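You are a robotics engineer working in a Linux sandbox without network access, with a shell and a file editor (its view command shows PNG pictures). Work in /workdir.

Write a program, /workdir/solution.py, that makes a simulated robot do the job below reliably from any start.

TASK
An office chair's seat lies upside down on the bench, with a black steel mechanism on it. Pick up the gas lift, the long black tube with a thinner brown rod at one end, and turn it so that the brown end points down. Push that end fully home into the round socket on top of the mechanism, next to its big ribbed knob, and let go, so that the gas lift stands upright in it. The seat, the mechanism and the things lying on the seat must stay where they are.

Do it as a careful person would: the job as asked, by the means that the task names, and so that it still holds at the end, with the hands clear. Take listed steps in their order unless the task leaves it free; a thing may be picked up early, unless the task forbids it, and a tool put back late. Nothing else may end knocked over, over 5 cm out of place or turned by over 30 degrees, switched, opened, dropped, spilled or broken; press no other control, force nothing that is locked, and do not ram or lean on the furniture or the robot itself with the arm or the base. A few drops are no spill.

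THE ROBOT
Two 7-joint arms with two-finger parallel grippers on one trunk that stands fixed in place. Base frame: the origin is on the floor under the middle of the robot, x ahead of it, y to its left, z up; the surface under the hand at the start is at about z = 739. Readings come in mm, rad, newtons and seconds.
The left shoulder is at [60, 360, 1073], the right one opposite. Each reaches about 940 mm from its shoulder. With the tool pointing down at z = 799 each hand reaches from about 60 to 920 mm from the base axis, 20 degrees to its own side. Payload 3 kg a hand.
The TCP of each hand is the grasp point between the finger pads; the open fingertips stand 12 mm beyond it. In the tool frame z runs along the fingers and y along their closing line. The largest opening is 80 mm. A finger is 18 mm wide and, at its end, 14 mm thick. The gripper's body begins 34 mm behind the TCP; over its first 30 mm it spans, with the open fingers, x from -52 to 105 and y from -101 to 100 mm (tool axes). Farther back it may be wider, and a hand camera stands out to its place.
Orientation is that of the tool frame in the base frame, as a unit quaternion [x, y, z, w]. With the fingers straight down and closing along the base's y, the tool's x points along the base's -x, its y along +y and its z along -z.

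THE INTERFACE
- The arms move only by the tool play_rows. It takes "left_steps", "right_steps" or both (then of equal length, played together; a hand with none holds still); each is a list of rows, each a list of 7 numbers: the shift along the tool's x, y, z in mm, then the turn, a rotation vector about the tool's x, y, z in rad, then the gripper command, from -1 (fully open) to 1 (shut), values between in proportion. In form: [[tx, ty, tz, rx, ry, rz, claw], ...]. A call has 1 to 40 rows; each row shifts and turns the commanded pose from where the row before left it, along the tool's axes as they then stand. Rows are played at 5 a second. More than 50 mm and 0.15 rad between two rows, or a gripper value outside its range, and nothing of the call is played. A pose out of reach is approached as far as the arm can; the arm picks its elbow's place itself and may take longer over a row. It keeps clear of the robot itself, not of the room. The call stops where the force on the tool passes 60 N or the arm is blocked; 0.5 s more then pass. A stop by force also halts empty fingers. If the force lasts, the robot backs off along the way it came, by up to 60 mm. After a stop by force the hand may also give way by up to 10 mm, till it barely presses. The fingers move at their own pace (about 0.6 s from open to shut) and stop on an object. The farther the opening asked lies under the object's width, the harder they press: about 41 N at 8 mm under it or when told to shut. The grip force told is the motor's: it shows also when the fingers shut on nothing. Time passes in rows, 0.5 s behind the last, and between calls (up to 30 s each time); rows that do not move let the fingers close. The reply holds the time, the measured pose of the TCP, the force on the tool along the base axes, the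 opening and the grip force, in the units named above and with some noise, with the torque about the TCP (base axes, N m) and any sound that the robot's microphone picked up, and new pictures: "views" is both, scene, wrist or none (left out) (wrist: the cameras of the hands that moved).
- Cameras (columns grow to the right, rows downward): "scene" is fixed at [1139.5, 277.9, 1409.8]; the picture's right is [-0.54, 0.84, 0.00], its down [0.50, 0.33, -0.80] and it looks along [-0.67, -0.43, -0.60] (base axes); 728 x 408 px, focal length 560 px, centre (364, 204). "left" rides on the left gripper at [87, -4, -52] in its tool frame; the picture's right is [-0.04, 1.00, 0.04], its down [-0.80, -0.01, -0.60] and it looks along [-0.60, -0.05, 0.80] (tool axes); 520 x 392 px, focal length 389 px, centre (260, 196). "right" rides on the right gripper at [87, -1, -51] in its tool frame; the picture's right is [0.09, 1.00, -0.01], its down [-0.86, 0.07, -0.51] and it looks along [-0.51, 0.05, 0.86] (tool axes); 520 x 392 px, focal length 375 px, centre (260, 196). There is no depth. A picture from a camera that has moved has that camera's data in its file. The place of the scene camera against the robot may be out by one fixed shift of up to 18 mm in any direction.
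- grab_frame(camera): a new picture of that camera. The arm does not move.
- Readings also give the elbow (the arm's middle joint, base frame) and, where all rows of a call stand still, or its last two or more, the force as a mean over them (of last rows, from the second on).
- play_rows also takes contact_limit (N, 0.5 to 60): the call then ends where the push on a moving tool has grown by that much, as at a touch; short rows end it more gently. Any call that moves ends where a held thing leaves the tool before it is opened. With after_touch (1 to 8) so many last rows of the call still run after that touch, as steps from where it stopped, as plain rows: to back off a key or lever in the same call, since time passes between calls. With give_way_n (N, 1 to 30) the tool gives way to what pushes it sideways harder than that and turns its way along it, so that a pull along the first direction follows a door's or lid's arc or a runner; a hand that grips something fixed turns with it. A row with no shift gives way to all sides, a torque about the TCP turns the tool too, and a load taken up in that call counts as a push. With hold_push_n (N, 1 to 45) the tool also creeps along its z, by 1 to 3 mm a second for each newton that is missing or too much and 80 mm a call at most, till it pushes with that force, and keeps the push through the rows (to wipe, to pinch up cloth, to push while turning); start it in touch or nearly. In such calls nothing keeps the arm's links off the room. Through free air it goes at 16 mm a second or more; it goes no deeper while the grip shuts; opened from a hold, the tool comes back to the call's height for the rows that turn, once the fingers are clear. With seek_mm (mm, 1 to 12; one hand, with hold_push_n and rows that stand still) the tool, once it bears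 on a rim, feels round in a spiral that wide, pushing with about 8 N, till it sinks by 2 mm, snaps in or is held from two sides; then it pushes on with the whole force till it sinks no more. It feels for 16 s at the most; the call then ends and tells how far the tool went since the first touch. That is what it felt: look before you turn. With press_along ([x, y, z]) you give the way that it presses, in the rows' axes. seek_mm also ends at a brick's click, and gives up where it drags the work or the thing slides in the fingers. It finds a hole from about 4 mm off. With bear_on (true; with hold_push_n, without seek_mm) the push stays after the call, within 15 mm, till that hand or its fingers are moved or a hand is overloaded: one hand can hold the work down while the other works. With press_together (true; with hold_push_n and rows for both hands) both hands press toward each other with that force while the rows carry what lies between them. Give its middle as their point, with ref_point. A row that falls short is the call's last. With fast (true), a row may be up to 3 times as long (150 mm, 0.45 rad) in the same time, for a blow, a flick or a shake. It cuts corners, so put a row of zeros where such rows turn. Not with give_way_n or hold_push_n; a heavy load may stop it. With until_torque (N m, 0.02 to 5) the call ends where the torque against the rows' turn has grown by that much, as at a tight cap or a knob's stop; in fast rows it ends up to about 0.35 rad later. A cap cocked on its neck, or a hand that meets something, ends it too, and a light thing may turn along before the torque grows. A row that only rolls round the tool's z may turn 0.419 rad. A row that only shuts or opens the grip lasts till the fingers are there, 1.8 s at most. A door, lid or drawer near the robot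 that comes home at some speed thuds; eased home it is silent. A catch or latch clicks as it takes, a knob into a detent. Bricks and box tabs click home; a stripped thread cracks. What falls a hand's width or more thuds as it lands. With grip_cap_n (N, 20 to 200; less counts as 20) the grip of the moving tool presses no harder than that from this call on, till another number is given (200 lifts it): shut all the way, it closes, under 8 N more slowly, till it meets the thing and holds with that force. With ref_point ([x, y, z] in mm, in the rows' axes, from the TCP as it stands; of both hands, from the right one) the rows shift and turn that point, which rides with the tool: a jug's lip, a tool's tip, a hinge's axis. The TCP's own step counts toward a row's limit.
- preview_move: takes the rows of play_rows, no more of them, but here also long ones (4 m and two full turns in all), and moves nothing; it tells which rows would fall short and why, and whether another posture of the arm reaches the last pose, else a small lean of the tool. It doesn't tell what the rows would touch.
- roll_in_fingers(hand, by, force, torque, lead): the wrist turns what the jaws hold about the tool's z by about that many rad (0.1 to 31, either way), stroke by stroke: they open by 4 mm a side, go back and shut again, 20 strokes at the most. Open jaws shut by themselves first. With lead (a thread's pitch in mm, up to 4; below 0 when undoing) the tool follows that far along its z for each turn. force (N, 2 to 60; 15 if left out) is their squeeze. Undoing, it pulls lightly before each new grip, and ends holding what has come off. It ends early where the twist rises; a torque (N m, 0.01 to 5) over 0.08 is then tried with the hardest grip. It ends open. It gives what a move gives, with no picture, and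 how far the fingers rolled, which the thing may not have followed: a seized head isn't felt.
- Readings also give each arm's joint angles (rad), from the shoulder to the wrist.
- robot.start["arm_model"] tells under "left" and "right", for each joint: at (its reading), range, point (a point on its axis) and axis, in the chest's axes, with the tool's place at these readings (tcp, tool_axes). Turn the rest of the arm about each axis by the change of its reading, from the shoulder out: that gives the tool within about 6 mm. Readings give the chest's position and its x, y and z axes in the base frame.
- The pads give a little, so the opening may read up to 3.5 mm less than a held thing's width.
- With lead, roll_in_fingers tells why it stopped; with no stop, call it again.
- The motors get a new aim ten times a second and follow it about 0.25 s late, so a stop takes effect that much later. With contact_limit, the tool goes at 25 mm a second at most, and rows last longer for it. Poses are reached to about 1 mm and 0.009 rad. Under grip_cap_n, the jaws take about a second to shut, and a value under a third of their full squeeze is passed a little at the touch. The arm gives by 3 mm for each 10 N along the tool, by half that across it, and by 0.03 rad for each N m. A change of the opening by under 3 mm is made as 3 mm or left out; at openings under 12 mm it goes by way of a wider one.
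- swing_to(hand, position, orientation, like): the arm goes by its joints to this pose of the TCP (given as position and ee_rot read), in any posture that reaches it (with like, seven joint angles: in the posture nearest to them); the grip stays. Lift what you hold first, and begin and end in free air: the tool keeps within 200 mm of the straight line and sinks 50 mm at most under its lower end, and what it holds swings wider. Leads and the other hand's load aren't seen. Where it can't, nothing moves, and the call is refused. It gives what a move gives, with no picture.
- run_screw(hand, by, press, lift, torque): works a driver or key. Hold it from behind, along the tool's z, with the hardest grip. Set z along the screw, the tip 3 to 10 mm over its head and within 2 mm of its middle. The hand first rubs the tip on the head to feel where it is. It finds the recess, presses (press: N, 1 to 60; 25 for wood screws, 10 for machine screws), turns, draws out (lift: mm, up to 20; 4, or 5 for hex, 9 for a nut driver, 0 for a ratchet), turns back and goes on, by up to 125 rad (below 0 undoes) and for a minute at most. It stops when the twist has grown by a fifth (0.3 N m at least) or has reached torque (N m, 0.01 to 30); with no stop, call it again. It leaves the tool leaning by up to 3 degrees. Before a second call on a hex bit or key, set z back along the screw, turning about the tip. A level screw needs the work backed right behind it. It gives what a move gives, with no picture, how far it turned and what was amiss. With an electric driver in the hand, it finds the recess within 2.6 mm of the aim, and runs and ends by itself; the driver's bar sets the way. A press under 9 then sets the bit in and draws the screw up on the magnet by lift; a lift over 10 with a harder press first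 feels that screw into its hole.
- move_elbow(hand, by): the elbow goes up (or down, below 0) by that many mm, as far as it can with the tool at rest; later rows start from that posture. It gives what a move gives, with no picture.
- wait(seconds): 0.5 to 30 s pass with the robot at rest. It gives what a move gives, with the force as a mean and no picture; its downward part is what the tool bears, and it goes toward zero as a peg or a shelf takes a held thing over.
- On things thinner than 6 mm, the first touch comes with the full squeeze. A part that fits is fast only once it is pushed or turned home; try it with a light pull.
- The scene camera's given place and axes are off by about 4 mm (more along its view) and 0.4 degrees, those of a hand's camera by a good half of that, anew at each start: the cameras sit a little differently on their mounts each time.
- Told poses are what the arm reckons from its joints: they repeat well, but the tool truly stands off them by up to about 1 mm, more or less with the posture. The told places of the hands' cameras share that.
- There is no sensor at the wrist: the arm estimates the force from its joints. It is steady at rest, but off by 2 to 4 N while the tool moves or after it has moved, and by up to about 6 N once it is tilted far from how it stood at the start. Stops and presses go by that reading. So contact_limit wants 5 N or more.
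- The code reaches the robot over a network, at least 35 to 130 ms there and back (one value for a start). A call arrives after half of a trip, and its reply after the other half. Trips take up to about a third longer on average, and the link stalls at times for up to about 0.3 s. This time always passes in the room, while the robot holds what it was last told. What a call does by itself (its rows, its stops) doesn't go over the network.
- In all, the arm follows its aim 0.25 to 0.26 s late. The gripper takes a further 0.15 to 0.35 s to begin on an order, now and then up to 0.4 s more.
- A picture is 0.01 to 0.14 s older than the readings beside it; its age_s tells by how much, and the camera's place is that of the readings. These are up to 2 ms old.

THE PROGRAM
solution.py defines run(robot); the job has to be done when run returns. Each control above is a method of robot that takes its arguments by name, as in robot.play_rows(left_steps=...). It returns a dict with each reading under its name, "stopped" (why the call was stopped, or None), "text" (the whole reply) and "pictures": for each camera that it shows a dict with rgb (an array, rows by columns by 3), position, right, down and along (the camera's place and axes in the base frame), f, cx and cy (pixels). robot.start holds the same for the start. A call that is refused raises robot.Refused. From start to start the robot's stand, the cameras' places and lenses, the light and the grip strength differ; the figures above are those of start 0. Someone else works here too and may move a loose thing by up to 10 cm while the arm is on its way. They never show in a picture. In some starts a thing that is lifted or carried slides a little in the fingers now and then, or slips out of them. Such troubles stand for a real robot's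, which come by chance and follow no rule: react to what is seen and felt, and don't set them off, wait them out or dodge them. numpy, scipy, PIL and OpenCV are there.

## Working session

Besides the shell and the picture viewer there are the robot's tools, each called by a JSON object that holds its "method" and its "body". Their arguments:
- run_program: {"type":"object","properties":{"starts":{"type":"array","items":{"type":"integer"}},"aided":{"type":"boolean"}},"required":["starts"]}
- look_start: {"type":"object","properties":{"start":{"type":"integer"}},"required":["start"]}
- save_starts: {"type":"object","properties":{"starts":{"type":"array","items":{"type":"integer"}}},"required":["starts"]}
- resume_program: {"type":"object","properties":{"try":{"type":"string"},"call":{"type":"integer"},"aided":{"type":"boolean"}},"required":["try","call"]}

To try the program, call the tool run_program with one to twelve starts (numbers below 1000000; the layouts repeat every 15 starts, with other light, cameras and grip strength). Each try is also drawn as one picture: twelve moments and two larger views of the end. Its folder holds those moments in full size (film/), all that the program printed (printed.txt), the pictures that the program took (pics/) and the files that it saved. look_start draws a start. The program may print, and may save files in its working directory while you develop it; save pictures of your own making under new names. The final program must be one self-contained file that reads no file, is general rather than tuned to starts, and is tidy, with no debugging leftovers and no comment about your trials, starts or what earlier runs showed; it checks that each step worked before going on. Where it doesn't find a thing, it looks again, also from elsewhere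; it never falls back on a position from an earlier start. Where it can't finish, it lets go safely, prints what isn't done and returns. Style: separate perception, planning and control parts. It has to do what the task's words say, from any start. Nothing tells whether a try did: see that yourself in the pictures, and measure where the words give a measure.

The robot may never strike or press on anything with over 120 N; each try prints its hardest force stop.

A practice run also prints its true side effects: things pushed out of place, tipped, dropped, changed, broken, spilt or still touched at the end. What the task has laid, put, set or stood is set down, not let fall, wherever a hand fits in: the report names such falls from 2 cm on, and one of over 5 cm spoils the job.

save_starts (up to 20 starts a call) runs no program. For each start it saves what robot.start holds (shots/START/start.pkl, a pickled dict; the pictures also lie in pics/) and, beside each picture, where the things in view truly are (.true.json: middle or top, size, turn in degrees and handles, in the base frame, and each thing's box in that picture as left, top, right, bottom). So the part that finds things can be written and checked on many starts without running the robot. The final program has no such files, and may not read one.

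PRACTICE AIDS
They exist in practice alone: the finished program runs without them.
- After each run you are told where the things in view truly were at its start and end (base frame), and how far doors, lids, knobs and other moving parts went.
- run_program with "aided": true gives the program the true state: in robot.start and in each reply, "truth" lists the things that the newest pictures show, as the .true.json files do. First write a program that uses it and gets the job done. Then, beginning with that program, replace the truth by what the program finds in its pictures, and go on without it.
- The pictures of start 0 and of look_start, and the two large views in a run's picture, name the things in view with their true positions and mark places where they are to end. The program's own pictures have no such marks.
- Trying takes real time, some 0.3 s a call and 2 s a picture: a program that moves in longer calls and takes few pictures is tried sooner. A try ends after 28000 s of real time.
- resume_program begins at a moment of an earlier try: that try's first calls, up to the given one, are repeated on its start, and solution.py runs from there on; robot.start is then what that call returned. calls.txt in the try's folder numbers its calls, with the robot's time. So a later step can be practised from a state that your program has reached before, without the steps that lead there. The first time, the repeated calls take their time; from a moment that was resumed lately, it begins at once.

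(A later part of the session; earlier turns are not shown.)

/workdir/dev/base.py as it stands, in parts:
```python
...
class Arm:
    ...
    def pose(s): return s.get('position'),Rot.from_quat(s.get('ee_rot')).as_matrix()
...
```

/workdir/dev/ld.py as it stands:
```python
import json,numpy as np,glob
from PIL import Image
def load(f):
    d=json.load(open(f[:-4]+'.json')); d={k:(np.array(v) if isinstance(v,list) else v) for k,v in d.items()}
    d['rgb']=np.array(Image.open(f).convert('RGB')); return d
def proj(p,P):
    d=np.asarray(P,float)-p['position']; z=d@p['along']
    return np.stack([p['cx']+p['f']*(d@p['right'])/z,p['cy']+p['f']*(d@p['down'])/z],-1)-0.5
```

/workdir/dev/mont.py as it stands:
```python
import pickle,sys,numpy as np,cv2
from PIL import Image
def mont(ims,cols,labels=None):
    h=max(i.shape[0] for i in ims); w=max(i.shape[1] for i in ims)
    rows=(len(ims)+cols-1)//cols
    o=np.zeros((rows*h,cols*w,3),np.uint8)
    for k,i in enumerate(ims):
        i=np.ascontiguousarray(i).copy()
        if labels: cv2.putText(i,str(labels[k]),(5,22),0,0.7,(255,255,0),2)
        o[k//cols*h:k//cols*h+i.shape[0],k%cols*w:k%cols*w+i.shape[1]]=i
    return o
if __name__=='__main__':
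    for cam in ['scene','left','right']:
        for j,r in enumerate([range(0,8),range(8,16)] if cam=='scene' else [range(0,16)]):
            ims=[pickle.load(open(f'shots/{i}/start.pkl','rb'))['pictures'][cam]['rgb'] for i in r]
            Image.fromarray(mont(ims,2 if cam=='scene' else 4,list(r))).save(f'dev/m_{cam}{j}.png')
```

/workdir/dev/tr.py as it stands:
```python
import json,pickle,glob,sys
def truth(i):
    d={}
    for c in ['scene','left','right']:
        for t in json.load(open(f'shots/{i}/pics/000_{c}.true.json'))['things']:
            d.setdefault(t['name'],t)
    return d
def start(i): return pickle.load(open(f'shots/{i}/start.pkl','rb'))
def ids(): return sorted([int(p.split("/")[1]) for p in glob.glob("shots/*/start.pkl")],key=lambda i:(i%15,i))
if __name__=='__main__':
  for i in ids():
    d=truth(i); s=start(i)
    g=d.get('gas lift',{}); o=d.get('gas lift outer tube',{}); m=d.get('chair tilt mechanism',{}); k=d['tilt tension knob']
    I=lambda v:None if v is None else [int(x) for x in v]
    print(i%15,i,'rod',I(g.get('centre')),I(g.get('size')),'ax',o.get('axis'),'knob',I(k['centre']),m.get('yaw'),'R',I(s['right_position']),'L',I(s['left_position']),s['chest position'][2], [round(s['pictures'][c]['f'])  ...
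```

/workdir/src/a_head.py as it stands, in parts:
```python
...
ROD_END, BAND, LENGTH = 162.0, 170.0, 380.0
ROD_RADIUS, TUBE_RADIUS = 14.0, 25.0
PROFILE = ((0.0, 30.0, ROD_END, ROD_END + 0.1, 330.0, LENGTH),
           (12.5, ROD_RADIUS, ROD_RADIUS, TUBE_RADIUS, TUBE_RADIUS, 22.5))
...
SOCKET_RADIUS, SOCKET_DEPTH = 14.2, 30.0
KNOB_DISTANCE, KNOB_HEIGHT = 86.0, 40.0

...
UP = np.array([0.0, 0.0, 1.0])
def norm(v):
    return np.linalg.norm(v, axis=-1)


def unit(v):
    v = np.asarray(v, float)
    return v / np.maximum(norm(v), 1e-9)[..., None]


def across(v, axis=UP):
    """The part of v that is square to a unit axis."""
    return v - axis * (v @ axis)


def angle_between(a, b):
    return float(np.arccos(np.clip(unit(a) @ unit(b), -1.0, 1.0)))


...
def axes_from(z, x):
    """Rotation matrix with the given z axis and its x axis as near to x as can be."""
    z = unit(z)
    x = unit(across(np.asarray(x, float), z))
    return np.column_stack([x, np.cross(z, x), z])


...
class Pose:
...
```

View /workdir/dev/o.png

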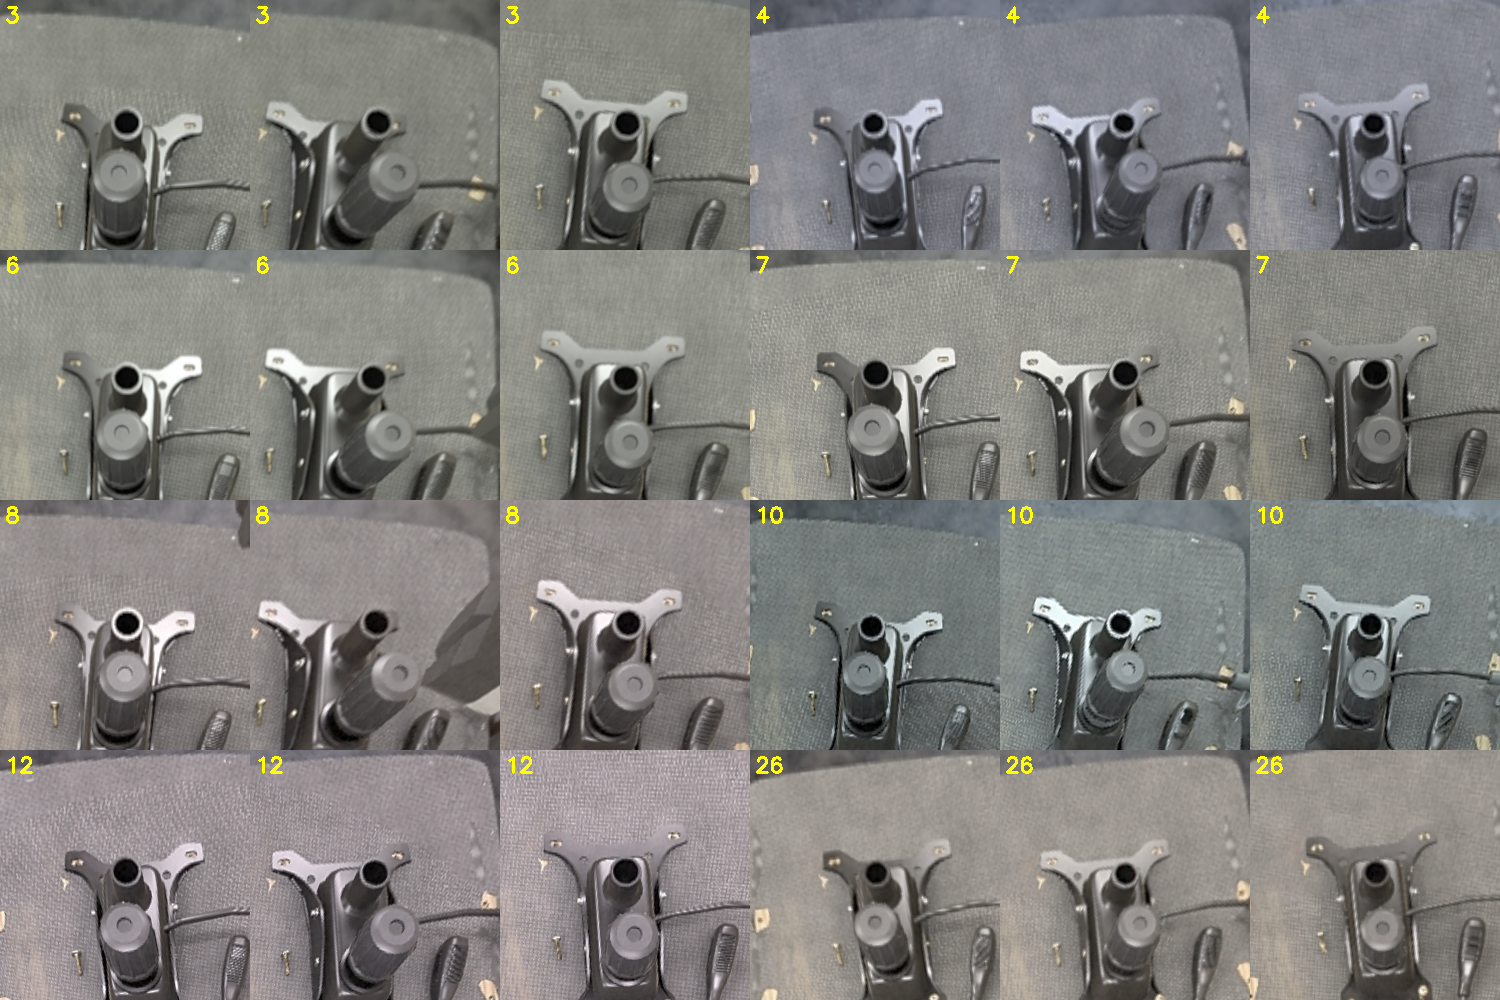

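```bash
cd /workdir && cp src/b_perception.py dev/old_perception.py && cat > src/b_perception.py <<'EOF'

# ======================================================================================================
# Perception
# ======================================================================================================

class View:
    """A picture with its camera, and maps of it that don't depend on exposure or colour cast."""

    def __init__(self, picture):
        axes = np.column_stack([picture[name] for name in ("right", "down", "along")])
        self.pose = Pose(np.array(picture["position"], float), Rotation.from_matrix(axes).as_matrix())
        self.eye = self.pose.position
        self.focal = picture["f"]
        self.centre = np.array([picture["cx"], picture["cy"]]) - 0.5
        rgb = np.asarray(picture["rgb"], np.float32)
        self.size = np.array(rgb.shape[1::-1])
        grey = cv2.GaussianBlur(rgb.mean(axis=2), (0, 0), 0.7)
        self.grey = grey / max(float(np.median(grey)), 1.0)
        tint = -np.diff(np.log(cv2.GaussianBlur(rgb, (0, 0), 1.1) + 8.0), axis=2)
        tint -= np.median(tint, axis=(0, 1))
        self.brown = np.clip(cv2.GaussianBlur(tint, (0, 0), 0.8).min(axis=2) / 0.1, 0.0, 1.0)
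        self.shades = np.dstack([2.0 * np.sqrt(self.grey), tint]).astype(np.float32)

    def depth(self, points):
        return (points - self.eye) @ self.pose.axes[:, 2]

    def pixels_per_mm(self, points):
        return self.focal / np.maximum(self.depth(points), 20.0)

    def project(self, points):
        return self.centre + ((points - self.eye) @ self.pose.axes[:, :2]) * self.pixels_per_mm(points)[..., None]

    def shows(self, points, border=3):
        pixels = self.project(points)
        return (self.depth(points) > 20.0) & np.all((pixels > border) & (pixels < self.size - border), axis=-1)

    def rays(self, pixels):
        return unit((pixels - self.centre) / self.focal @ self.pose.axes[:, :2].T + self.pose.axes[:, 2])

    def sample(self, image, points):
        """Values of one of this view's maps at an array of points in space."""
        pixels = self.project(points).reshape(len(points), -1, 2).astype(np.float32)
        values = cv2.remap(image, pixels, None, cv2.INTER_LINEAR, borderMode=cv2.BORDER_REPLICATE)
        return values.reshape(points.shape[:-1] + image.shape[2:])

    def error_at(self, point):
        """How far off, across its line of sight, this view may place a point."""
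        return 0.5 + 0.004 * norm(point - self.eye)


@dataclass(frozen=True)
class Sighting:
    """What one view tells of a shape: linear equations in its values, and how well it matched (0 to 1)."""
    equations: list
    support: float


def solve(equations):
    """Least squares over equations (coefficients, value, error)."""
    coefficients, values, errors = (np.array(column, float) for column in zip(*equations))
    return np.linalg.lstsq(coefficients / errors[:, None], values / errors, rcond=None)[0]


def refine(shape, views, reaches, **spread):
    """Fit a shape to the views, searching within each reach (mm) in turn. Gives it and its supports."""
    prior = shape.prior(**spread)
    for reach in reaches:
        sightings = [shape.sighting(view, reach) for view in views]
        shape = shape.from_values(solve(prior + [e for s in sightings if s.support > shape.SEEN for e in s.equations]))
    return shape, np.array([sighting.support for sighting in sightings])


@dataclass(frozen=True)
class GasLift:
    """Its six values are the tip and the axis times the scale."""
    tip: np.ndarray
    axis: np.ndarray
    scale: float = 1.0

    SEEN = 0.3
    STEP = 0.5

    @staticmethod
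    def from_values(values):
        return GasLift(values[:3], unit(values[3:]), float(np.clip(norm(values[3:]), 0.75, 1.3)))

    def point(self, station):
        return self.tip + np.multiply.outer(np.asarray(station) * self.scale, self.axis)

    def radius(self, station):
        return np.interp(station, *PROFILE) * self.scale

    def station(self, point):
        return float((point - self.tip) @ self.axis) / self.scale

    def tilt(self):
        return angle_between(self.axis, UP)

    def placed(self, pose):
        return GasLift(pose.place(self.tip), pose.axes @ self.axis, self.scale)

    def gap(self, other):
        """The largest distance between like points of two gas lifts."""
        return float(norm(self.point([0.0, LENGTH]) - other.point([0.0, LENGTH])).max())

    @staticmethod
    def on_plane(station, normal, point, error):
        return np.r_[normal, station * normal], normal @ point, error

    def prior(self, shift=30.0, turn=0.2, rescale=0.06):
        square = axes_from(self.axis, np.roll(self.axis, 1) * [1.0, -1.0, 2.0]).T
        return [self.on_plane(BAND, way, self.point(BAND), shift) for way in square] + [
            (np.r_[0.0, 0.0, 0.0, way], way @ self.axis * self.scale, error)
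            for way, error in zip(square, (turn, turn, rescale))]

    def sighting(self, view, reach):
        """Search one view for the two flanks together, since a highlight is stronger than either alone."""
        to_eye = across(view.eye - self.tip, self.axis)
        distance, near = norm(to_eye), unit(to_eye)
        side = np.cross(self.axis, near)
        if distance < 50.0:
            return Sighting([], 0.0)
        hidden = max(self.station(view.eye) - ROD_END, 0.0) / distance * TUBE_RADIUS
        stations = np.r_[np.arange(12.0, ROD_END - 12.0 - hidden, 16.0), np.arange(BAND + 22.0, LENGTH - 10.0, 16.0)]
        widths = self.radius(stations) / np.sqrt(1.0 - (self.radius(stations) / distance) ** 2)
        shown = view.shows(self.point(stations) + np.multiply.outer([widths, -widths], side)).all(axis=0)
        stations, widths = stations[shown], widths[shown]
        if len(stations) < 4:
            return Sighting([], 0.0)

        offsets = np.arange(-reach - 40.0, reach + 40.0, self.STEP)
        strips = self.point(stations[:, None] + np.linspace(-7.0, 7.0, 8))[:, :, None] + np.outer(offsets, side)
        slopes = norm(np.gradient(view.sample(view.shades, strips).mean(axis=1), self.STEP, axis=1))
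        slopes /= view.pixels_per_mm(self.point(stations))[:, None]
        browns = view.sample(view.brown, strips).mean(axis=1)

        shifts = np.arange(-reach, reach + 0.1, self.STEP)
        factors = np.linspace(0.88, 1.12, 17)
        pairs, stripes = [], []
        for station, width, slope, brown in zip(stations, widths, slopes, browns):
            left, right = (np.interp(shifts + sign * width * factors[:, None], offsets, slope) for sign in (-1, 1))
            pairs.append(left * right / (left * right + 0.015 * (left + right) + 1e-12))
            inside, left, right = (np.interp(shifts + width * np.array(at)[:, None], offsets, brown).mean(axis=0)
                                   for at in ((-0.7, -0.35, 0.0, 0.35, 0.7), (-1.7, -1.3), (1.3, 1.7)))
            stripes.append(inside - np.maximum(left, right) if station < ROD_END else 0.0 * inside)
        pairs, stripes = np.array(pairs), np.array(stripes)

        share = (stations - stations[0]) / (stations[-1] - stations[0])
        first, last = np.indices((len(shifts), len(shifts))).reshape(2, -1)
        lines = np.rint(np.outer(1.0 - share, first) + np.outer(share, last)).astype(int)
        totals = sum(score[:, line] for score, line in zip(pairs + stripes[:, None], lines))
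        factor, line = np.unravel_index(np.argmax(totals), totals.shape)
        pieces, line = np.arange(len(stations)), lines[:, line]
        support = pairs[pieces, factor, line].mean()
        on_rod = stations < 0.75 * ROD_END
        if on_rod.sum() > 2:
            support = np.sqrt(support * max(stripes[pieces, line][on_rod].mean(), 0.0))

        ends = self.point(stations[[0, -1]]) + np.outer(shifts[line[[0, -1]]], side)
        normal = unit(np.cross(*(ends - view.eye)))
        equations = [self.on_plane(s, normal, view.eye, view.error_at(end)) for s, end in zip(stations[[0, -1]], ends)]
        axis = unit(ends[1] - ends[0])
        seen = GasLift(ends[0] - axis * stations[0] * self.scale, axis, self.scale)
        to_eye = across(view.eye - seen.tip, axis)
        unit_range = norm(to_eye) ** 2 / (distance * factors[factor] * self.scale)
        range_error = distance * (0.01 + 0.03 / view.pixels_per_mm(ends).max())
        equations.append((np.r_[unit(to_eye), stations.mean() * unit(to_eye) + unit_range * axis],
                          unit(to_eye) @ view.eye, range_error))
        return Sighting(equations + seen.landmarks(view, 2.0 * reach + 6.0), float(support))

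    def landmarks(self, view, reach):
        """Equations from where, along the axis, a view shows the rod's brown tip and the tube's brown band."""
        near = unit(across(view.eye - self.tip, self.axis))
        side = np.cross(self.axis, near)
        shifts = np.arange(-reach - 15.0, reach + 15.0, self.STEP)
        equations = []
        for station, arc, pattern in ((0.0, 0.6, ((-8, -1), (-3, -1), (3, 1), (8, 1))),
                                      (BAND, 1.2, ((-12, -1), (-1, 1), (1, 1), (9, -1)))):
            turns = np.linspace(-arc, arc, 13)
            spokes = (np.outer(np.cos(turns), near) + np.outer(np.sin(turns), side)) * self.radius(station)
            arcs = self.point(station + shifts)[:, None] + spokes
            brown = view.sample(view.brown, arcs).mean(axis=1)
            match = sum(sign * np.interp(shifts + at, shifts, brown) for at, sign in pattern) / 2.0
            match = np.convolve(match, np.ones(9) / 9.0, "same") * (np.abs(shifts) < reach)
            mark = arcs[np.argmax(match), len(turns) // 2]
            if match.max() > 0.2 and view.shows(mark, border=8):
                equations.append(self.on_plane(station, unit(np.cross(side, mark - view.eye)),
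                                               view.eye - near * self.radius(station), 1.0 + view.error_at(mark)))
        return equations


def best_ring(view, middle, radii, reach, step, dark_inside):
    """The level ring that best follows edges, with its centre reach[0] to reach[1] mm from middle.

    Gives its centre, its radius and how well it matched (0 to 1)."""
    def plane(extent):
        offsets = step * np.arange(-np.ceil(extent / step) - 2, np.ceil(extent / step) + 3)
        return offsets + 1j * offsets[:, None]

    def place(spots):
        return middle + np.stack([spots.real, spots.imag, 0.0 * spots.real], axis=-1)

    spots, spokes = plane(reach[1] + radii.max()), plane(radii.max())
    pixel = 1.0 / view.pixels_per_mm(middle)
    patch = cv2.GaussianBlur(view.sample(view.grey, place(spots)), (0, 0), 0.5 * pixel / step)
    slope = (np.gradient(patch, axis=1) + 1j * np.gradient(patch, axis=0)) * pixel / step
    order = 1 if dark_inside else 2
    field = np.exp(1j * order * np.angle(slope)) * np.abs(slope) / (np.abs(slope) + 0.03)
    allowed = (np.abs(spots) >= reach[0]) & (np.abs(spots) <= reach[1])
    matches = []
    for radius in radii:
        weight = np.exp(-((np.abs(spokes) - radius) / step) ** 2)
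        ring = np.exp(1j * order * np.angle(spokes)) * weight / weight.sum()
        matches.append(allowed * sum(cv2.filter2D(part(field).astype(np.float32), -1, part(ring).astype(np.float32))
                                     for part in (np.real, np.imag)))
    size, row, column = np.unravel_index(np.argmax(matches), np.shape(matches))
    return place(spots[row, column]), radii[size], float(matches[size][row, column])


@dataclass(frozen=True)
class Socket:
    """Its four values are the middle of the mouth and the scale."""
    mouth: np.ndarray
    scale: float = 1.0

    SEEN = 0.45

    @staticmethod
    def from_values(values):
        return Socket(values[:3], float(np.clip(values[3], 0.75, 1.3)))

    def prior(self, shift=30.0, rise=30.0, rescale=0.06):
        return list(zip(np.eye(4), np.r_[self.mouth, self.scale], (shift, shift, rise, rescale)))

    def sighting(self, view, reach):
        if not view.shows(self.mouth, border=10):
            return Sighting([], 0.0)
        radii = SOCKET_RADIUS * self.scale * np.linspace(0.88, 1.12, 9)
        mouth, radius, support = best_ring(view, self.mouth, radii, (0.0, reach), 0.3 + 0.02 * reach, True)
        ray, distance = unit(mouth - view.eye), norm(mouth - view.eye)
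        equations = [(np.r_[way, 0.0], way @ mouth, view.error_at(mouth)) for way in axes_from(ray, [1.0, 0.0, 1.0]).T[:2]]
        range_error = distance * (0.02 + 0.03 / view.pixels_per_mm(mouth))
        return Sighting(equations + [(np.r_[ray, -distance * SOCKET_RADIUS / radius], ray @ view.eye, range_error)], support)

    def knob_support(self, view):
        """How well a view shows the round top of the knob next to this socket."""
        radii = KNOB_RADIUS * self.scale * np.linspace(0.9, 1.1, 5)
        reach = KNOB_DISTANCE * self.scale * np.array([0.85, 1.15])
        return best_ring(view, self.mouth + UP * KNOB_RIM * self.scale, radii, reach, 1.4, False)[2]


def brown_streaks(view):
    """Rays to the two ends of each longish brown patch."""
    mask = cv2.morphologyEx((view.brown > 0.55).astype(np.uint8), cv2.MORPH_CLOSE, np.ones((3, 3)))
    count, labels, stats, _ = cv2.connectedComponentsWithStats(cv2.morphologyEx(mask, cv2.MORPH_OPEN, np.ones((5, 5))))
    streaks = []
    for label in 1 + np.argsort(-stats[1:count, cv2.CC_STAT_AREA])[:14]:
        pixels = np.argwhere(labels == label)[:, ::-1].astype(float)
        middle = pixels.mean(axis=0)
        variances, directions = np.linalg.eigh(np.cov(pixels.T))
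        if len(pixels) > 80 and variances[1] > 2.5 * variances[0]:
            ends = np.percentile((pixels - middle) @ directions[:, 1], [3, 97])
            streaks.append(view.rays(middle + np.outer(ends, directions[:, 1])))
    return streaks


def streak_in_space(eyes, streaks):
    """The two ends of a streak seen from several eyes, or None if the sightings don't agree."""
    ends = []
    for end in (0, 1):
        planes = unit([np.cross(*streak) for streak in streaks])
        cuts = np.cross(planes, [streak[end] for streak in streaks])
        normals = np.vstack([planes, 0.12 * cuts])
        levels = np.sum(normals * np.vstack([eyes, eyes]), axis=1)
        point = np.linalg.lstsq(normals, levels, rcond=None)[0]
        ranges = [(point - eye) @ streak[end] for eye, streak in zip(eyes, streaks)]
        if norm(normals @ point - levels) > 6.0 or min(ranges) < 80.0 or max(ranges) > 1400.0:
            return None
        ends.append(point)
    return ends


def find_gas_lift(views):
    """The gas lift in any pose, from at least two views of it; None if they don't show it."""
    guesses = []
    for (first, streaks_a), (second, streaks_b) in combinations([(v, brown_streaks(v)) for v in views], 2):
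        if norm(first.eye - second.eye) < 60.0:
            continue
        for a, b, order in product(streaks_a, streaks_b, (1, -1)):
            ends = streak_in_space([first.eye, second.eye], [a, b[::order]])
            if ends and 60.0 < norm(ends[1] - ends[0]) < 230.0:
                rod = np.linspace(*ends, 12)
                brown = sum(np.mean(view.sample(view.brown, rod) * view.shows(rod)) for view in views)
                guesses += [(brown, GasLift(tip, unit(other - tip))) for tip, other in (ends, ends[::-1])]

    tried, best, best_score = [], None, 0.0
    for _, guess in sorted(guesses, key=lambda entry: -entry[0]):
        if len(tried) < 10 and all(guess.gap(other) > 40.0 for other in tried):
            tried.append(guess)
            lift, supports = refine(guess, views, (20.0, 12.0, 8.0))
            score = np.sum(supports ** 4)
            if np.sum(supports > 0.5) > 1 and 0.85 < lift.scale < 1.17 and score > best_score:
                best, best_score = lift, score
    return best


def dark_mouths(view):
    """Dark patches that look like a level circle, each as the way from the eye to a mouth of scale 1."""
    found = []
    for level in (0.22, 0.3, 0.4, 0.55, 0.15):
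        contours, _ = cv2.findContours((view.grey < level).astype(np.uint8), cv2.RETR_LIST, cv2.CHAIN_APPROX_NONE)
        for contour in contours:
            if not 25.0 < -cv2.contourArea(contour, oriented=True) < 6000.0:
                continue
            rays = view.rays(contour[:, 0].astype(float))
            if rays[:, 2].max() > -0.25:
                continue
            flat = rays[:, :2] / -rays[:, 2:]
            middle = np.linalg.lstsq(np.c_[2.0 * flat, np.ones(len(flat))], np.sum(flat ** 2, axis=1), rcond=None)[0][:2]
            radii = norm(flat - middle) + 0.5 / (view.focal * -rays[:, 2])
            way = np.r_[middle, -1.0] * SOCKET_RADIUS / radii.mean()
            if radii.std() < 0.1 * radii.mean() and norm(way) < 1500.0 \
                    and all(angle_between(way, other) > 0.01 for other in found):
                sizes = SOCKET_RADIUS * np.linspace(0.8, 1.4, 13)
                mouth, radius, support = best_ring(view, view.eye + way, sizes, (0.0, 4.0), 0.7, True)
                if support > Socket.SEEN:
                    found.append((mouth - view.eye) * SOCKET_RADIUS / radius)
    return found


def find_socket(views):
    """The socket, from at least two views of it; None if they don't show it."""
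    tried, best, best_score = [], None, 0.0
    for (first, mouths_a), (second, mouths_b) in combinations([(v, dark_mouths(v)) for v in views], 2):
        for a, b in product(mouths_a, mouths_b):
            scales = np.linalg.lstsq(np.column_stack([a, -b]), second.eye - first.eye, rcond=None)[0]
            mouth = first.eye + a * scales[0]
            if norm(second.eye + b * scales[1] - mouth) > 12.0 or np.abs(scales - 1.0).max() > 0.25 \
                    or angle_between(a, b) < 0.12 or any(norm(mouth - other) < 20.0 for other in tried):
                continue
            tried.append(mouth)
            socket, supports = refine(Socket(mouth, float(scales.mean())), views, (14.0, 8.0))
            knobs = np.array([socket.knob_support(view) for view, s in zip(views, supports) if s > Socket.SEEN])
            if DEBUG: print('   cand', socket, supports, knobs)
            score = np.sum(knobs ** 2)
            if len(knobs) > 1 and knobs.max() > 0.25 and score > best_score:
                best, best_score = socket, score
    return best

EOF
sed -i 's/^KNOB_DISTANCE, KNOB_HEIGHT = 86.0, 40.0/KNOB_DISTANCE, KNOB_RADIUS, KNOB_RIM, KNOB_HEIGHT = 86.0, 26.0, 26.0, 40.0/' src/a_head.py
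cat > dev/P.py <<'EOF'
import sys,glob; sys.path.insert(0,'dev')
DEBUG=False
exec(compile(open('src/a_head.py').read(),'src/a_head.py','exec')); exec(compile(open('src/b_perception.py').read(),'src/b_perception.py','exec'))
import pickle,time
from ld import load
from mont import mont
from PIL import Image
np.set_printoptions(precision=2,suppress=True,linewidth=220)
def true_lift(T):
    g=np.array(T['gas lift']['centre']); o=np.array(T['gas lift outer tube']['centre']); k=T['gas lift']['size'][2]/180
    a=unit(o-g); return GasLift(g-a*90*k,a,k)
def true_socket(T,k):
    p=np.array(T['tilt housing']['pivot']); return Socket(p+UP*48.8*k,k)
def outline(s,v):
    t=np.linspace(0,2*np.pi,24,endpoint=False)
    if hasattr(s,'mouth'): return s.mouth+np.c_[np.cos(t),np.sin(t),0*t]*SOCKET_RADIUS*s.scale
    e=across(v.eye-s.tip,s.axis); near=unit(e); side=np.cross(s.axis,near); st=np.arange(0,381,10.); r=s.radius(st); w=r/np.sqrt(1-(r/max(norm(e),40))**2)
    t=np.linspace(-1.2,1.2,7)
    return np.vstack([s.point(st)+np.outer(w,side),s.point(st)-np.outer(w,side)]+[s.point(x)+s.radius(x)*(np.outer(np.cos(t),near)+np.outer(np.sin(t),side)) for x in (0,BAND,LENGTH)])
def draw(pic,*shapes,z=1):
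    v=View(pic); im=cv2.resize((255*(pic['rgb']/255.)**0.7).astype(np.uint8),None,fx=z,fy=z,interpolation=cv2.INTER_CUBIC)
    for s,c in zip(shapes,[(255,0,0),(0,255,0),(0,255,255),(255,255,0)]):
        if s is None: continue
        o=outline(s,v)
        for u in v.project(o[v.shows(o)]): cv2.circle(im,tuple(np.round((u+.5)*z-.5).astype(int)),1,c,-1)
    return im
EOF
cat > dev/t1.py <<'EOF'
import P
from P import *
P.DEBUG=True
for f in sorted(glob.glob('runs/010_*/survey.pkl')):
    D=pickle.load(open(f,'rb')); T={t['name']:t for t in D[0][1]}; L=true_lift(T); S=true_socket(T,L.scale)
    V=[View(p[c]) for p,_ in D[1:] for c in('right','left')]
    print(f[9:-11])
    t=time.process_time(); l=find_gas_lift(V); t1=time.process_time(); s=find_socket(V); t2=time.process_time()
    if l: print('  lift',round(t1-t,1),l.tip-L.tip,l.point(300)-L.point(300),round(l.scale/L.scale,3),refine(l,V,[8])[1])
    else: print('  NO lift',refine(L,V,[8])[1])
    if s: print('  sock',round(t2-t1,1),s.mouth-S.mouth,round(s.scale/S.scale,3),[len(dark_mouths(v)) for v in V])
    else: print('  NO sock',refine(S,V,[8])[1],[len(dark_mouths(v)) for v in V])
EOF
python dev/t1.py
```

```text
start10
   cand Socket(mouth=array([872.93, 122.3 , 776.61]), scale=0.8418772926708294) [0.39 0.95 0.89 0.96 0.95 0.95] [0.78 0.77 0.77 0.68 0.73]
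  lift 1.0 [-2.54  7.79  2.62] [ 1.78  3.28 -2.95] 0.983 [0.84 0.91 0.84 0.83 0.88 0.87]
  sock 1.1 [-0.07  6.3   2.61] 0.913 [4, 1, 2, 1, 4, 1]
start12
   cand Socket(mouth=array([744.1, 196.9, 883.5]), scale=1.0292791675396364) [0.   0.93 0.89 0.93 0.   0.93] [0.79 0.39 0.73 0.76]
  lift 0.9 [-2.65  2.69  5.21] [ 7.25 -0.9  -2.9 ] 0.97 [0.84 0.92 0.86 0.83 0.88 0.87]
  sock 1.0 [ 4.1  -0.1   1.26] 0.98 [1, 1, 2, 1, 2, 2]
start26
   cand Socket(mouth=array([1008.42, -372.71,  696.56]), scale=0.880452123262832) [0.86 0.79 0.76 0.1  0.85 0.72] [0.53 0.87 0.65 0.43 0.76]
   cand Socket(mouth=array([1036.32, -389.31,  697.15]), scale=0.8960611828604356) [0.87 0.76 0.73 0.15 0.84 0.75] [0.89 0.4  0.71 0.88 0.58]
   cand Socket(mouth=array([784.97, 264.56, 779.03]), scale=0.8823702452820301) [0.   0.91 0.   0.94 0.   0.92] [0.82 0.81 0.79]
  lift 1.1 [-0.99 -0.72  2.62] [ 5.01 -3.37 -6.55] 0.981 [0.83 0.88 0.88 0.75 0.84 0.78]
  sock 1.4 [ 255.32 -654.31  -83.13] 0.966 [3, 3, 2, 1, 3, 2]
start3
   cand Socket(mouth=array([778.81,  96.67, 914.99]), scale=1.0293846492107293) [0.95 0.94 0.9  0.93 0.97 0.94] [0.46 0.76 0.77 0.69 0.32 0.72]
  lift 0.8 [-0.13 -1.5   8.76] [ 3.07 -0.82 -0.48] 0.971 [0.93 0.93 0.86 0.26 0.93 0.88]
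  sock 1.4 [ 3.81 -2.33  0.67] 0.96 [2, 1, 2, 3, 3, 2]
start4
   cand Socket(mouth=array([856.99, 196.25, 782.38]), scale=0.8688687862253122) [0.   0.94 0.9  0.95 0.94 0.94] [0.76 0.48 0.78 0.41 0.78]
  lift 1.1 [-2.91  2.73  3.28] [ 6.19 -1.62 -3.97] 0.968 [0.89 0.88 0.91 0.81 0.92 0.83]
  sock 1.0 [1.99 2.25 2.1 ] 0.937 [4, 2, 1, 1, 2, 2]
start6
   cand Socket(mouth=array([722.39, 119.98, 901.31]), scale=1.0186804808194374) [0.   0.94 0.79 0.92 0.   0.92] [0.73 0.26 0.69 0.74]
  lift 0.6 [-3.17  1.9   1.35] [ 2.23  2.32 -3.46] 0.985 [0.95 0.   0.97 0.   0.97 0.  ]
  sock 1.2 [-2.61 -0.02  0.26] 0.955 [1, 1, 1, 6, 2, 4]
start7
   cand Socket(mouth=array([720.98, 188.78, 912.32]), scale=1.0394665943475678) [0.   0.92 0.   0.93 0.   0.92] [0.77 0.69 0.72]
   cand Socket(mouth=array([827.17, 653.46, 660.92]), scale=0.8186551657278471) [0.   0.35 0.   0.94 0.   0.96] [0.41 0.43]
   cand Socket(mouth=array([806.35, 686.89, 660.63]), scale=0.812129202957192) [0.   0.37 0.   0.95 0.   0.96] [0.38 0.42]
  lift 0.9 [-2.75  3.37  9.54] [-1.34  3.05 -6.62] 0.95 [0.91 0.9  0.94 0.11 0.95 0.9 ]
  sock 1.2 [ 3.98 -0.22 -1.  ] 0.969 [0, 2, 0, 5, 3, 5]
start8
   cand Socket(mouth=array([765.21,  50.03, 912.  ]), scale=1.0017502081891743) [0.12 0.96 0.87 0.92 0.95 0.95] [0.74 0.73 0.62 0.67 0.78]
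   cand Socket(mouth=array([765.39,  49.97, 911.74]), scale=0.9992448921750758) [0.12 0.96 0.87 0.92 0.95 0.95] [0.74 0.74 0.62 0.68 0.78]
  lift 0.9 [-4.45  3.88  9.01] [ 0.26  3.12 -3.15] 0.962 [0.94 0.92 0.92 0.74 0.93 0.87]
  sock 1.3 [-2.61  0.97  5.68] 0.937 [0, 1, 1, 5, 2, 4]
```

```bash
cd /workdir && cat dev/e1.py dev/e2.py dev/e3.py | cut -c1-220; python - <<'EOF'
import sys; sys.path.insert(0,'dev')
from tr import *
s=start(0); print(s.keys()); print(s['arm_model']['right'])
EOF
cut -c1-330 runs/005_start1/printed.txt | head -30; cut -c1-300 runs/009_start1/printed.txt | head -30
```

```text
np.set_printoptions(precision=2,suppress=True,linewidth=250)
def run(robot):
    st={k:v for k,v in robot.start.items() if k!='pictures'}
    tr=robot.start['truth']; print(type(tr),str(tr)[:300])
    T={t['name']:t for t in (tr['things'] if isinstance(tr,dict) else tr)}
    L=Arm(robot,'left',st); R=Arm(robot,'right',st)
    g=np.array(T['gas lift']['centre']); o=np.array(T['gas lift outer tube']['centre']); k=T['gas lift']['size'][2]/180
    a=unit(o-g); tip=g-a*90*k
    knob=np.array(T['tilt tension knob']['centre']); sock=knob+[80*k,0,0]
    for off in ([-130,40,300],[-20,0,230],[-120,60,170],[-20,150,170]):
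        L.go(L.view_pose(sock+off,sock,[1,0,0])); L.look()
    # low side views
    for az,el in ((-60,25),(-110,25)):
        d=np.array([np.cos(np.radians(az))*np.cos(np.radians(el)),np.sin(np.radians(az))*np.cos(np.radians(el)),-np.sin(np.radians(el))])
        for dn in (1,-1):
            P=L.view_pose(sock-260*d,sock,UP*dn)
            print(az,dn,P[0],P[1][:,2],robot.preview_move(left_steps=L.rows([P],100,0.3))['text'])
    L.go((np.array([500,400,1200.]),frame(-UP,[-1,0,0])))
    if a[2]>0.5:
        c=tip+a*270*k
        R.go((np.array([500,c[1]-50,1250.]),frame(-UP,[-1,0,0]))); R.look()
        R.go((np.array([500,c[1]-200,1250.]),frame(-UP,[-1,-.5,0]))); R.look()
        z=np.array([.5,.866,0]); G=frame(z,UP)
        R.go((c-z*220+UP*100,G)); R.look()
        R.go((c-z*130,G)); R.look()
        R.go((c-z*60,G)); R.look()
        R.go((c,G),step=10); R.look()
        print(robot.wait(seconds=0.5)['text'])
        R.grip(1.)
        R.go((c+UP*30,G),step=10); R.note(robot.wait(seconds=1))
        R.go((c+UP*220,G),step=20); R.note(robot.wait(seconds=1)); R.look()
    else:
        c=tip+a*215*k
        G=frame(-UP,a)
        R.go((c+UP*300+[-50,-100,0],G)); R.look()
        R.go((c+UP*300+[-50,60,0],G)); R.look()
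        G=rv(-a*0.17)@G; z=G[:,2]; print(z)
        R.claw=-0.7
        R.go((c-z*150,G)); R.look()
        R.go((c-z*70,G)); R.look()
        R.go((c,G),step=10,contact_limit=8); R.look(); robot.grab_frame(camera='scene')
        print(robot.wait(seconds=0.5)['text'])
        R.grip(1.)
        R.go((c+UP*30,G),step=10); R.note(robot.wait(seconds=1)); R.look()
        R.go((c+UP*220,G),step=20); R.note(robot.wait(seconds=1)); R.look()
        G2=frame([.34,.94,0],UP)
        R.go((c+UP*400+[60,0,0],G2),step=20,turn=0.1); R.note(robot.wait(seconds=1)); R.look()
    robot.grab_frame(camera='scene')
np.set_printoptions(precision=2,suppress=True,linewidth=250)
def hd(az,el=0):
    az,el=np.radians([az,el]); return np.array([np.cos(az)*np.cos(el),np.sin(az)*np.cos(el),-np.sin(el)])
def run(robot):
    st={k:v for k,v in robot.start.items() if k!='pictures'}
    L=Arm(robot,'left',st); R=Arm(robot,'right',st); R.claw=1.
    big=st['right_grip_width']>50
    sock,h,az=(np.array([783,66,899.]),287,65) if big else (np.array([783,202,821.]),210,65)
    G=frame(hd(az),UP); p,_=R.pose()
    R.go((sock+UP*(h+70),G),(sock+UP*(h+12),G),step=25,turn=0.08)
    for a,el,d in ((-30,48,260),(-50,35,250),(-90,35,250)):
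        L.go(L.view_pose(sock-d*hd(a,el),sock+UP*0,UP)); L.look()
    R.note(robot.wait(seconds=0.5))
    for i in range(16):
        r=R.play([[-2,0,0,0,0,0,1]]*2+[[0,0,0,0,0,0,1]]*2,tag='%d'%i)
        print('   depth',sock[2]+h-R.pose()[0][2],[l for l in r['text'].split('\n') if 'left_' not in l and 'right_' not in l and 'chest' not in l])
        if R.get('ft_force')[2]>12: break
    L.look()
    for f in (20,30,40,45):
        r=R.play([[0,0,0,0,0,0,1]]*8,hold_push_n=f,press_along=[-1,0,0],tag='push%d'%f)
        print('   depth',sock[2]+h-R.pose()[0][2],[l for l in r['text'].split('\n') if 'left_' not in l and 'right_' not in l and 'chest' not in l])
        r=robot.grab_frame(camera='left'); print([t for t in r['truth'] if 'gas' in t['name']])
    R.grip(-1.); p,G=R.pose(); R.go((p-G[:,2]*120,G),step=15)
    r=robot.grab_frame(camera='left'); print([t for t in r['truth'] if 'gas' in t['name']]); R.look()
np.set_printoptions(precision=2,suppress=True,linewidth=250)
def hd(az,el=0):
    az,el=np.radians([az,el]); return np.array([np.cos(az)*np.cos(el),np.sin(az)*np.cos(el),-np.sin(el)])
def run(robot):
    st={k:v for k,v in robot.start.items() if k!='pictures'}
    L=Arm(robot,'left',st); R=Arm(robot,'right',st); R.claw=1.
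    big=st['right_grip_width']>50
    sock,h,az=(np.array([783,66,899.]),287,65) if big else (np.array([783,202,821.]),210,65)
    G=frame(hd(az),UP); p,_=R.pose()
    R.go((sock+UP*(h+70),G),(sock+UP*(h+5),G),step=25,turn=0.08)
    L.go(L.view_pose(sock-330*hd(-90,35),sock+UP*0,UP))
    def rep(r):
        print('   depth',round(sock[2]+h-R.pose()[0][2],1),[l for l in r['text'].split('\n') if 'left_' not in l and 'right_' not in l and 'chest' not in l and 'joints allow' not in l],[k for k in r if 'left_' not in k a
    def tr():
        r=robot.grab_frame(camera='left'); print([(t['centre'],t.get('axis'),t.get('foot_top_z')) for t in r['truth'] if 'gas' in t['name']])
    rep(R.play([[0,0,0,0,0,0,1]]*10,hold_push_n=10,seek_mm=5,press_along=[-1,0,0],tag='seek')); tr()
    for f in (10,15,20,30,45):
        rep(R.play([[0,0,0,0,0,0,1]]*10,hold_push_n=f,press_along=[-1,0,0],tag='push%d'%f))
    tr()
    for i in range(4):
        rep(R.play([[-1.5,0,0,0,0,0,1]]*2+[[0,0,0,0,0,0,1]]*2,tag='more'))
    tr()
    for i in range(3):
        f=R.get('ft_force')[2]-1
        rep(R.play([[float(f/1.7/5),0,0,0,0,0,1]]*5+[[0,0,0,0,0,0,1]]*2,tag='relax'))
    for i in range(4):
        rep(R.play([[2,0,0,0,0,0,1]]*2+[[0,0,0,0,0,0,1]]*2,tag='pull'))
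    rep(R.play([[-2,0,0,0,0,0,1]]*8+[[0,0,0,0,0,0,1]]*2,tag='back'))
    rep(R.grip(-1.)); p,G=R.pose(); R.go((p-G[:,2]*120,G),step=15)
    tr(); R.look()
dict_keys(['stopped', 'text', 't', 'left_position', 'left_ee_rot', 'left_ft_force', 'left_wrist_torque', 'left_grip_width', 'left_finger_force', 'left_joint angles', 'left_elbow', 'right_position', 'right_ee_rot', 'right_ft_force', 'right_wrist_torque', 'right_grip_width', 'right_finger_force', 'right_joint angles', 'right_elbow', 'chest position', 'chest axes', 'pictures', 'arm_model'])
{'at': [0.0644, -0.1864, 0.05969, 2.2876, 0.01257, 1.04249, 0.11537], 'range': [[-2.86234, 2.86234], [-1.72788, 1.72788], [-2.86234, 2.86234], [0.10472, 3.03687], [-2.86234, 2.86234], [-0.57596, 3.12414], [-3.64774, 2.07694]], 'point': [[60.0, -360.0, 0.0], [60.0, -360.0, 0.0], [1.5, -363.8, 310.5], [82.0, -353.7, 325.8], [452.3, -309.3, 202.6], [452.3, -309.3, 202.6], [539.4, -299.1, 95.4]], 'axis': [[0.0, 0.0, 1.0], [-0.0643, 0.9979, 0.0], [-0.185, -0.0119, 0.9827], [-0.1226, 0.9924, -0.011], [0.8566, 0.1002, -0.5061], [-0.1163, 0.9932, -0.0002], [-0.0023, -0.0004, -1.0]], 'slides': [False, False, False, False, False, False, False], 'tcp': [539.2, -299.1, -4.6], 'tool_axes': [[-1.0, -0.0011, 0.0023], [-0.0011, 1.0, -0.0004], [-0.0023, -0.0004, -1.0]]}
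<class 'list'> [{'name': 'tilt housing', 'centre': [742.0, 202.0, 778.0], 'moves': 'turns', 'axis': [-0.01, 1.0, 0.0], 'pivot': [783.0, 202.0, 774.0], 'now': -0.0, 'shut_open': [0.0, 10.0]}, {'name': 'tilt tension knob', 'centre': [700.0, 202.0, 830.0], 'handles': [[700.0, 202.0, 834.0]], 'moves': 'turns', 'axis':
 left t 1.6 p [ 726.2  239.7 1071.9] F [-0.7  2.4  0.7] T [-0.24  0.1   0.25] w 80.2 0.1 q [0.12 0.48 0.05 1.37 0.06 1.4  0.14] stop None
 left t 3.2 p [ 772.4  222.4 1022.8] F [-1.   1.4 -0.5] T [ 0.03 -0.01  0.24] w 80.2 0.0 q [0.16 1.07 0.04 0.48 0.02 1.88 0.18] stop None
 left t 5.7 p [745.1 251.4 958.8] F [-0.2  1.4  0.2] T [0.02 0.16 0.04] w 80.2 0.0 q [ 0.    0.51  0.12  1.68  0.27  0.88 -0.04] stop None
 left t 7.7 p [794.7 291.3 941.8] F [ 0.1  1.2 -1.5] T [-0.05  0.17  0.11] w 80.2 0.0 q [-0.12  1.24  0.26  0.45  0.29  1.79 -0.1 ] stop None
-60 1 [712.99 324.14 949.11] [ 0.34 -0.46 -0.82] every row is in reach
-60 -1 [682.75 355.14 859.11] [ 0.44 -0.89  0.09] every row is in reach
-110 1 [829.53 329.8  949.11] [-0.14 -0.56 -0.82] every row is in reach
-110 -1 [833.85 372.89 859.11] [-0.4  -0.91  0.09] left hand would fall short: row 1, 2, 3, 4, 5, 6 (row 1: the arm is stretched; short by 20.0 mm and 0.244 rad; no clear posture reaches the last pose from here)
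 left t 11.4 p [ 500.   399.2 1200.3] F [1.4 1.2 0.3] T [-0.05  0.37 -0.21] w 80.2 0.1 q [-0.24 -0.38  0.13  2.13  0.05  1.39 -0.13] stop None
 right t 12.6 p [ 556.8 -220.4 1000.3] F [-0.6  0.   0.9] T [0.   0.03 0.01] w 80.2 0.2 q [ 0.28 -0.01 -0.01  2.27  0.    0.88  0.18] stop None
 right t 14.3 p [555.9 -59.4 999.6] F [-1.  -1.3  0.1] T [0.14 0.04 0.11] w 80.2 0.1 q [ 0.42  0.17  0.13  2.04 -0.03  0.93  0.47] stop None
[-0.02  0.17 -0.99]
 right t 16.2 p [ 610.4 -144.7  847.2] F [ 0.  -1.5  0.9] T [0.15 0.13 0.2 ] w 68.0 0.1 q [0.21 0.45 0.14 2.1  0.2  0.55 0.07] stop None
 right t 17.3 p [ 607.9 -131.2  769.9] F [-0.3 -0.5  1.3] T [-0.03  0.    0.19] w 68.0 0.1 q [0.23 0.64 0.14 2.05 0.2  0.42 0.06] stop None
 right t 20.9 p [ 605.9 -120.2  698.7] F [-1.4 -2.   1.2] T [ 0.37 -0.01  0.23] w 68.0 0.0 q [0.26 0.82 0.14 1.96 0.2  0.33 0.08] stop None
t: 22.2
left_position: [500.7, 398.7, 1200.9]
left_ee_rot: [0.0, 1.0, 0.0, -0.002]
left_ft_force: [-0.9, 1.2, 0.1]
left_mean force: [-0.89, 1.19, 0.06]
left_wrist_torque: [0.04, 0.08, -0.1]
left_grip_width: 80.2
left_finger_force: 0.0
left_joint angles: [-0.239, -0.372, 0.127, 2.122, 0.045, 1.395, -0.129]
left_elbow: [25.1, 340.9, 1396.9]
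right_position: [605.9, -120.3, 699.0]
right_ee_rot: [-0.045, 0.995, 0.083, -0.006]
right_ft_force: [-1.4, -1.9, 1.1]
right_mean force: [-1.36, -2.04, 1.16]
 right t 42.6 p [ 783.   203.1 1038.2] F [  2.    0.6 -10. ] T [0.26 0.2  0.17] w 47.5 35.9 q [0.44 1.08 0.37 0.88 1.9  0.52 0.82] stop None
 left t 46.8 p [ 788.5  376.4 1004.1] F [ 1.3  1.3 -0.2] T [-0.17  0.41 -0.22] w 80.2 0.0 q [-0.24  0.63  0.16  1.38  0.38  1.15 -1.81] stop None
seek right t 65.3 p [ 787.8  202.5 1001.4] F [-0.2  0.7 -1.9] T [ 0.23 -0.08 -0.02] w 47.1 35.3 q [0.43 1.17 0.39 0.82 1.89 0.54 0.8 ] stop stopped in row 10 (right hand): it sank and bears again, or is held from two sides; the commanded pose is now the measured one
   depth 29.6 ['t: 65.3', 'the right tool went since the first touch: [5.0, -0.4, 1.3]', 'heard: snap', 'stopped in row 10 (right hand): it sank and bears again, or is held from two sides; the commanded pose is now the measured one'] ['stopped', 'text', 't', "right joints allow a turn about the tool
[([787.0, 201.0, 1054.0], [0.0, 0.0, -1.0], None), ([787.0, 201.0, 879.0], None, [792.0, 965.0])]
push10 right t 68.1 p [ 787.8  202.5 1001.3] F [ 0.   0.2 -1.3] T [0.06 0.1  0.02] w 47.1 35.7 q [0.43 1.17 0.39 0.82 1.89 0.54 0.8 ] stop None
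   depth 29.7 ['t: 68.1'] ['stopped', 'text', 't', "right joints allow a turn about the tool's z of", 'chest position', 'chest axes', 'truth', 'pictures']
push15 right t 70.7 p [ 787.8  202.5 1001.3] F [-0.6 -0.3  5.4] T [-0.03  0.21 -0.01] w 47.1 35.9 q [0.43 1.17 0.39 0.82 1.88 0.54 0.8 ] stop None
   depth 29.7 ['t: 70.7'] ['stopped', 'text', 't', "right joints allow a turn about the tool's z of", 'chest position', 'chest axes', 'truth', 'pictures']
push20 right t 73.3 p [ 787.8  202.5 1001.3] F [-1.1 -0.9 10.9] T [-0.14  0.32  0.  ] w 47.1 36.2 q [0.43 1.17 0.39 0.81 1.88 0.54 0.8 ] stop None
   depth 29.7 ['t: 73.3'] ['stopped', 'text', 't', "right joints allow a turn about the tool's z of", 'chest position', 'chest axes', 'truth', 'pictures']
push30 right t 75.9 p [ 787.9  202.5 1001.3] F [-2.3 -2.1 21.8] T [-0.23  0.48  0.01] w 47.1 35.3 q [0.43 1.18 0.4  0.81 1.88 0.54 0.8 ] stop None
   depth 29.7 ['t: 75.9'] ['stopped', 'text', 't', "right joints allow a turn about the tool's z of", 'chest position', 'chest axes', 'truth', 'pictures']
push45 right t 78.5 p [ 787.9  202.6 1001.2] F [-5.3 -4.4 35.4] T [-0.27  0.51 -0.02] w 47.1 35.7 q [0.43 1.18 0.4  0.81 1.89 0.55 0.79] stop None
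   depth 29.8 ['t: 78.5'] ['stopped', 'text', 't', "right joints allow a turn about the tool's z of", 'chest position', 'chest axes', 'truth', 'pictures']
[([787.0, 201.0, 1054.0], [0.0, 0.0, -1.0], None), ([787.0, 201.0, 878.0], None, [792.0, 965.0])]
more right t 80.0 p [ 787.9  202.6 1001.2] F [-6.2 -5.  39.6] T [-0.29  0.53  0.  ] w 47.1 35.5 q [0.43 1.18 0.4  0.8  1.89 0.55 0.79] stop None
   depth 29.8 ['t: 80.0'] ['stopped', 'text', 't', "right joints allow a turn about the tool's z of", 'chest position', 'chest axes', 'truth', 'pictures']
more right t 81.5 p [ 788.   202.6 1001.2] F [-7.1 -5.8 43.8] T [-0.37  0.58  0.01] w 47.1 35.8 q [0.43 1.19 0.4  0.8  1.89 0.55 0.79] stop None
   depth 29.8 ['t: 81.5'] ['stopped', 'text', 't', "right joints allow a turn about the tool's z of", 'chest position', 'chest axes', 'truth', 'pictures']
more right t 82.9 p [ 788.   202.7 1001.2] F [-8.2 -6.5 48. ] T [-0.38  0.63  0.  ] w 47.1 35.8 q [0.43 1.19 0.4  0.8  1.89 0.55 0.79] stop None
   depth 29.8 ['t: 82.9'] ['stopped', 'text', 't', "right joints allow a turn about the tool's z of", 'chest position', 'chest axes', 'truth', 'pictures']
more right t 84.3 p [ 788.   202.7 1001.1] F [-9.5 -7.3 52.1] T [-0.36  0.64 -0.01] w 47.1 35.2 q [0.43 1.19 0.4  0.8  1.89 0.55 0.79] stop None
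   depth 29.9 ['t: 84.3'] ['stopped', 'text', 't', "right joints allow a turn about the tool's z of", 'chest position', 'chest axes', 'truth', 'pictures']
[([787.0, 201.0, 1054.0], [0.0, 0.0, -1.0], None), ([787.0, 201.0, 878.0], None, [792.0, 965.0])]
relax right t 86.4 p [ 788.   202.7 1001.1] F [-3.3 -2.1  9.9] T [ 0.38 -0.16  0.01] w 47.1 35.1 q [0.42 1.18 0.41 0.81 1.89 0.55 0.77] stop None
   depth 29.9 ['t: 86.4'] ['stopped', 'text', 't', "right joints allow a turn about the tool's z of", 'chest position', 'chest axes', 'truth', 'pictures']
relax right t 88.4 p [ 788.   202.7 1001.1] F [-2.7 -1.5  2.8] T [ 0.45 -0.28  0.02] w 47.1 35.5 q [0.42 1.18 0.42 0.81 1.89 0.55 0.77] stop None
   depth 29.9 ['t: 88.4'] ['stopped', 'text', 't', "right joints allow a turn about the tool's z of", 'chest position', 'chest axes', 'truth', 'pictures']
relax right t 90.4 p [ 788.   202.7 1001.1] F [-2.5 -1.4  1.5] T [ 0.46 -0.28  0.03] w 47.1 35.4 q [0.42 1.18 0.42 0.81 1.89 0.55 0.77] stop None
```

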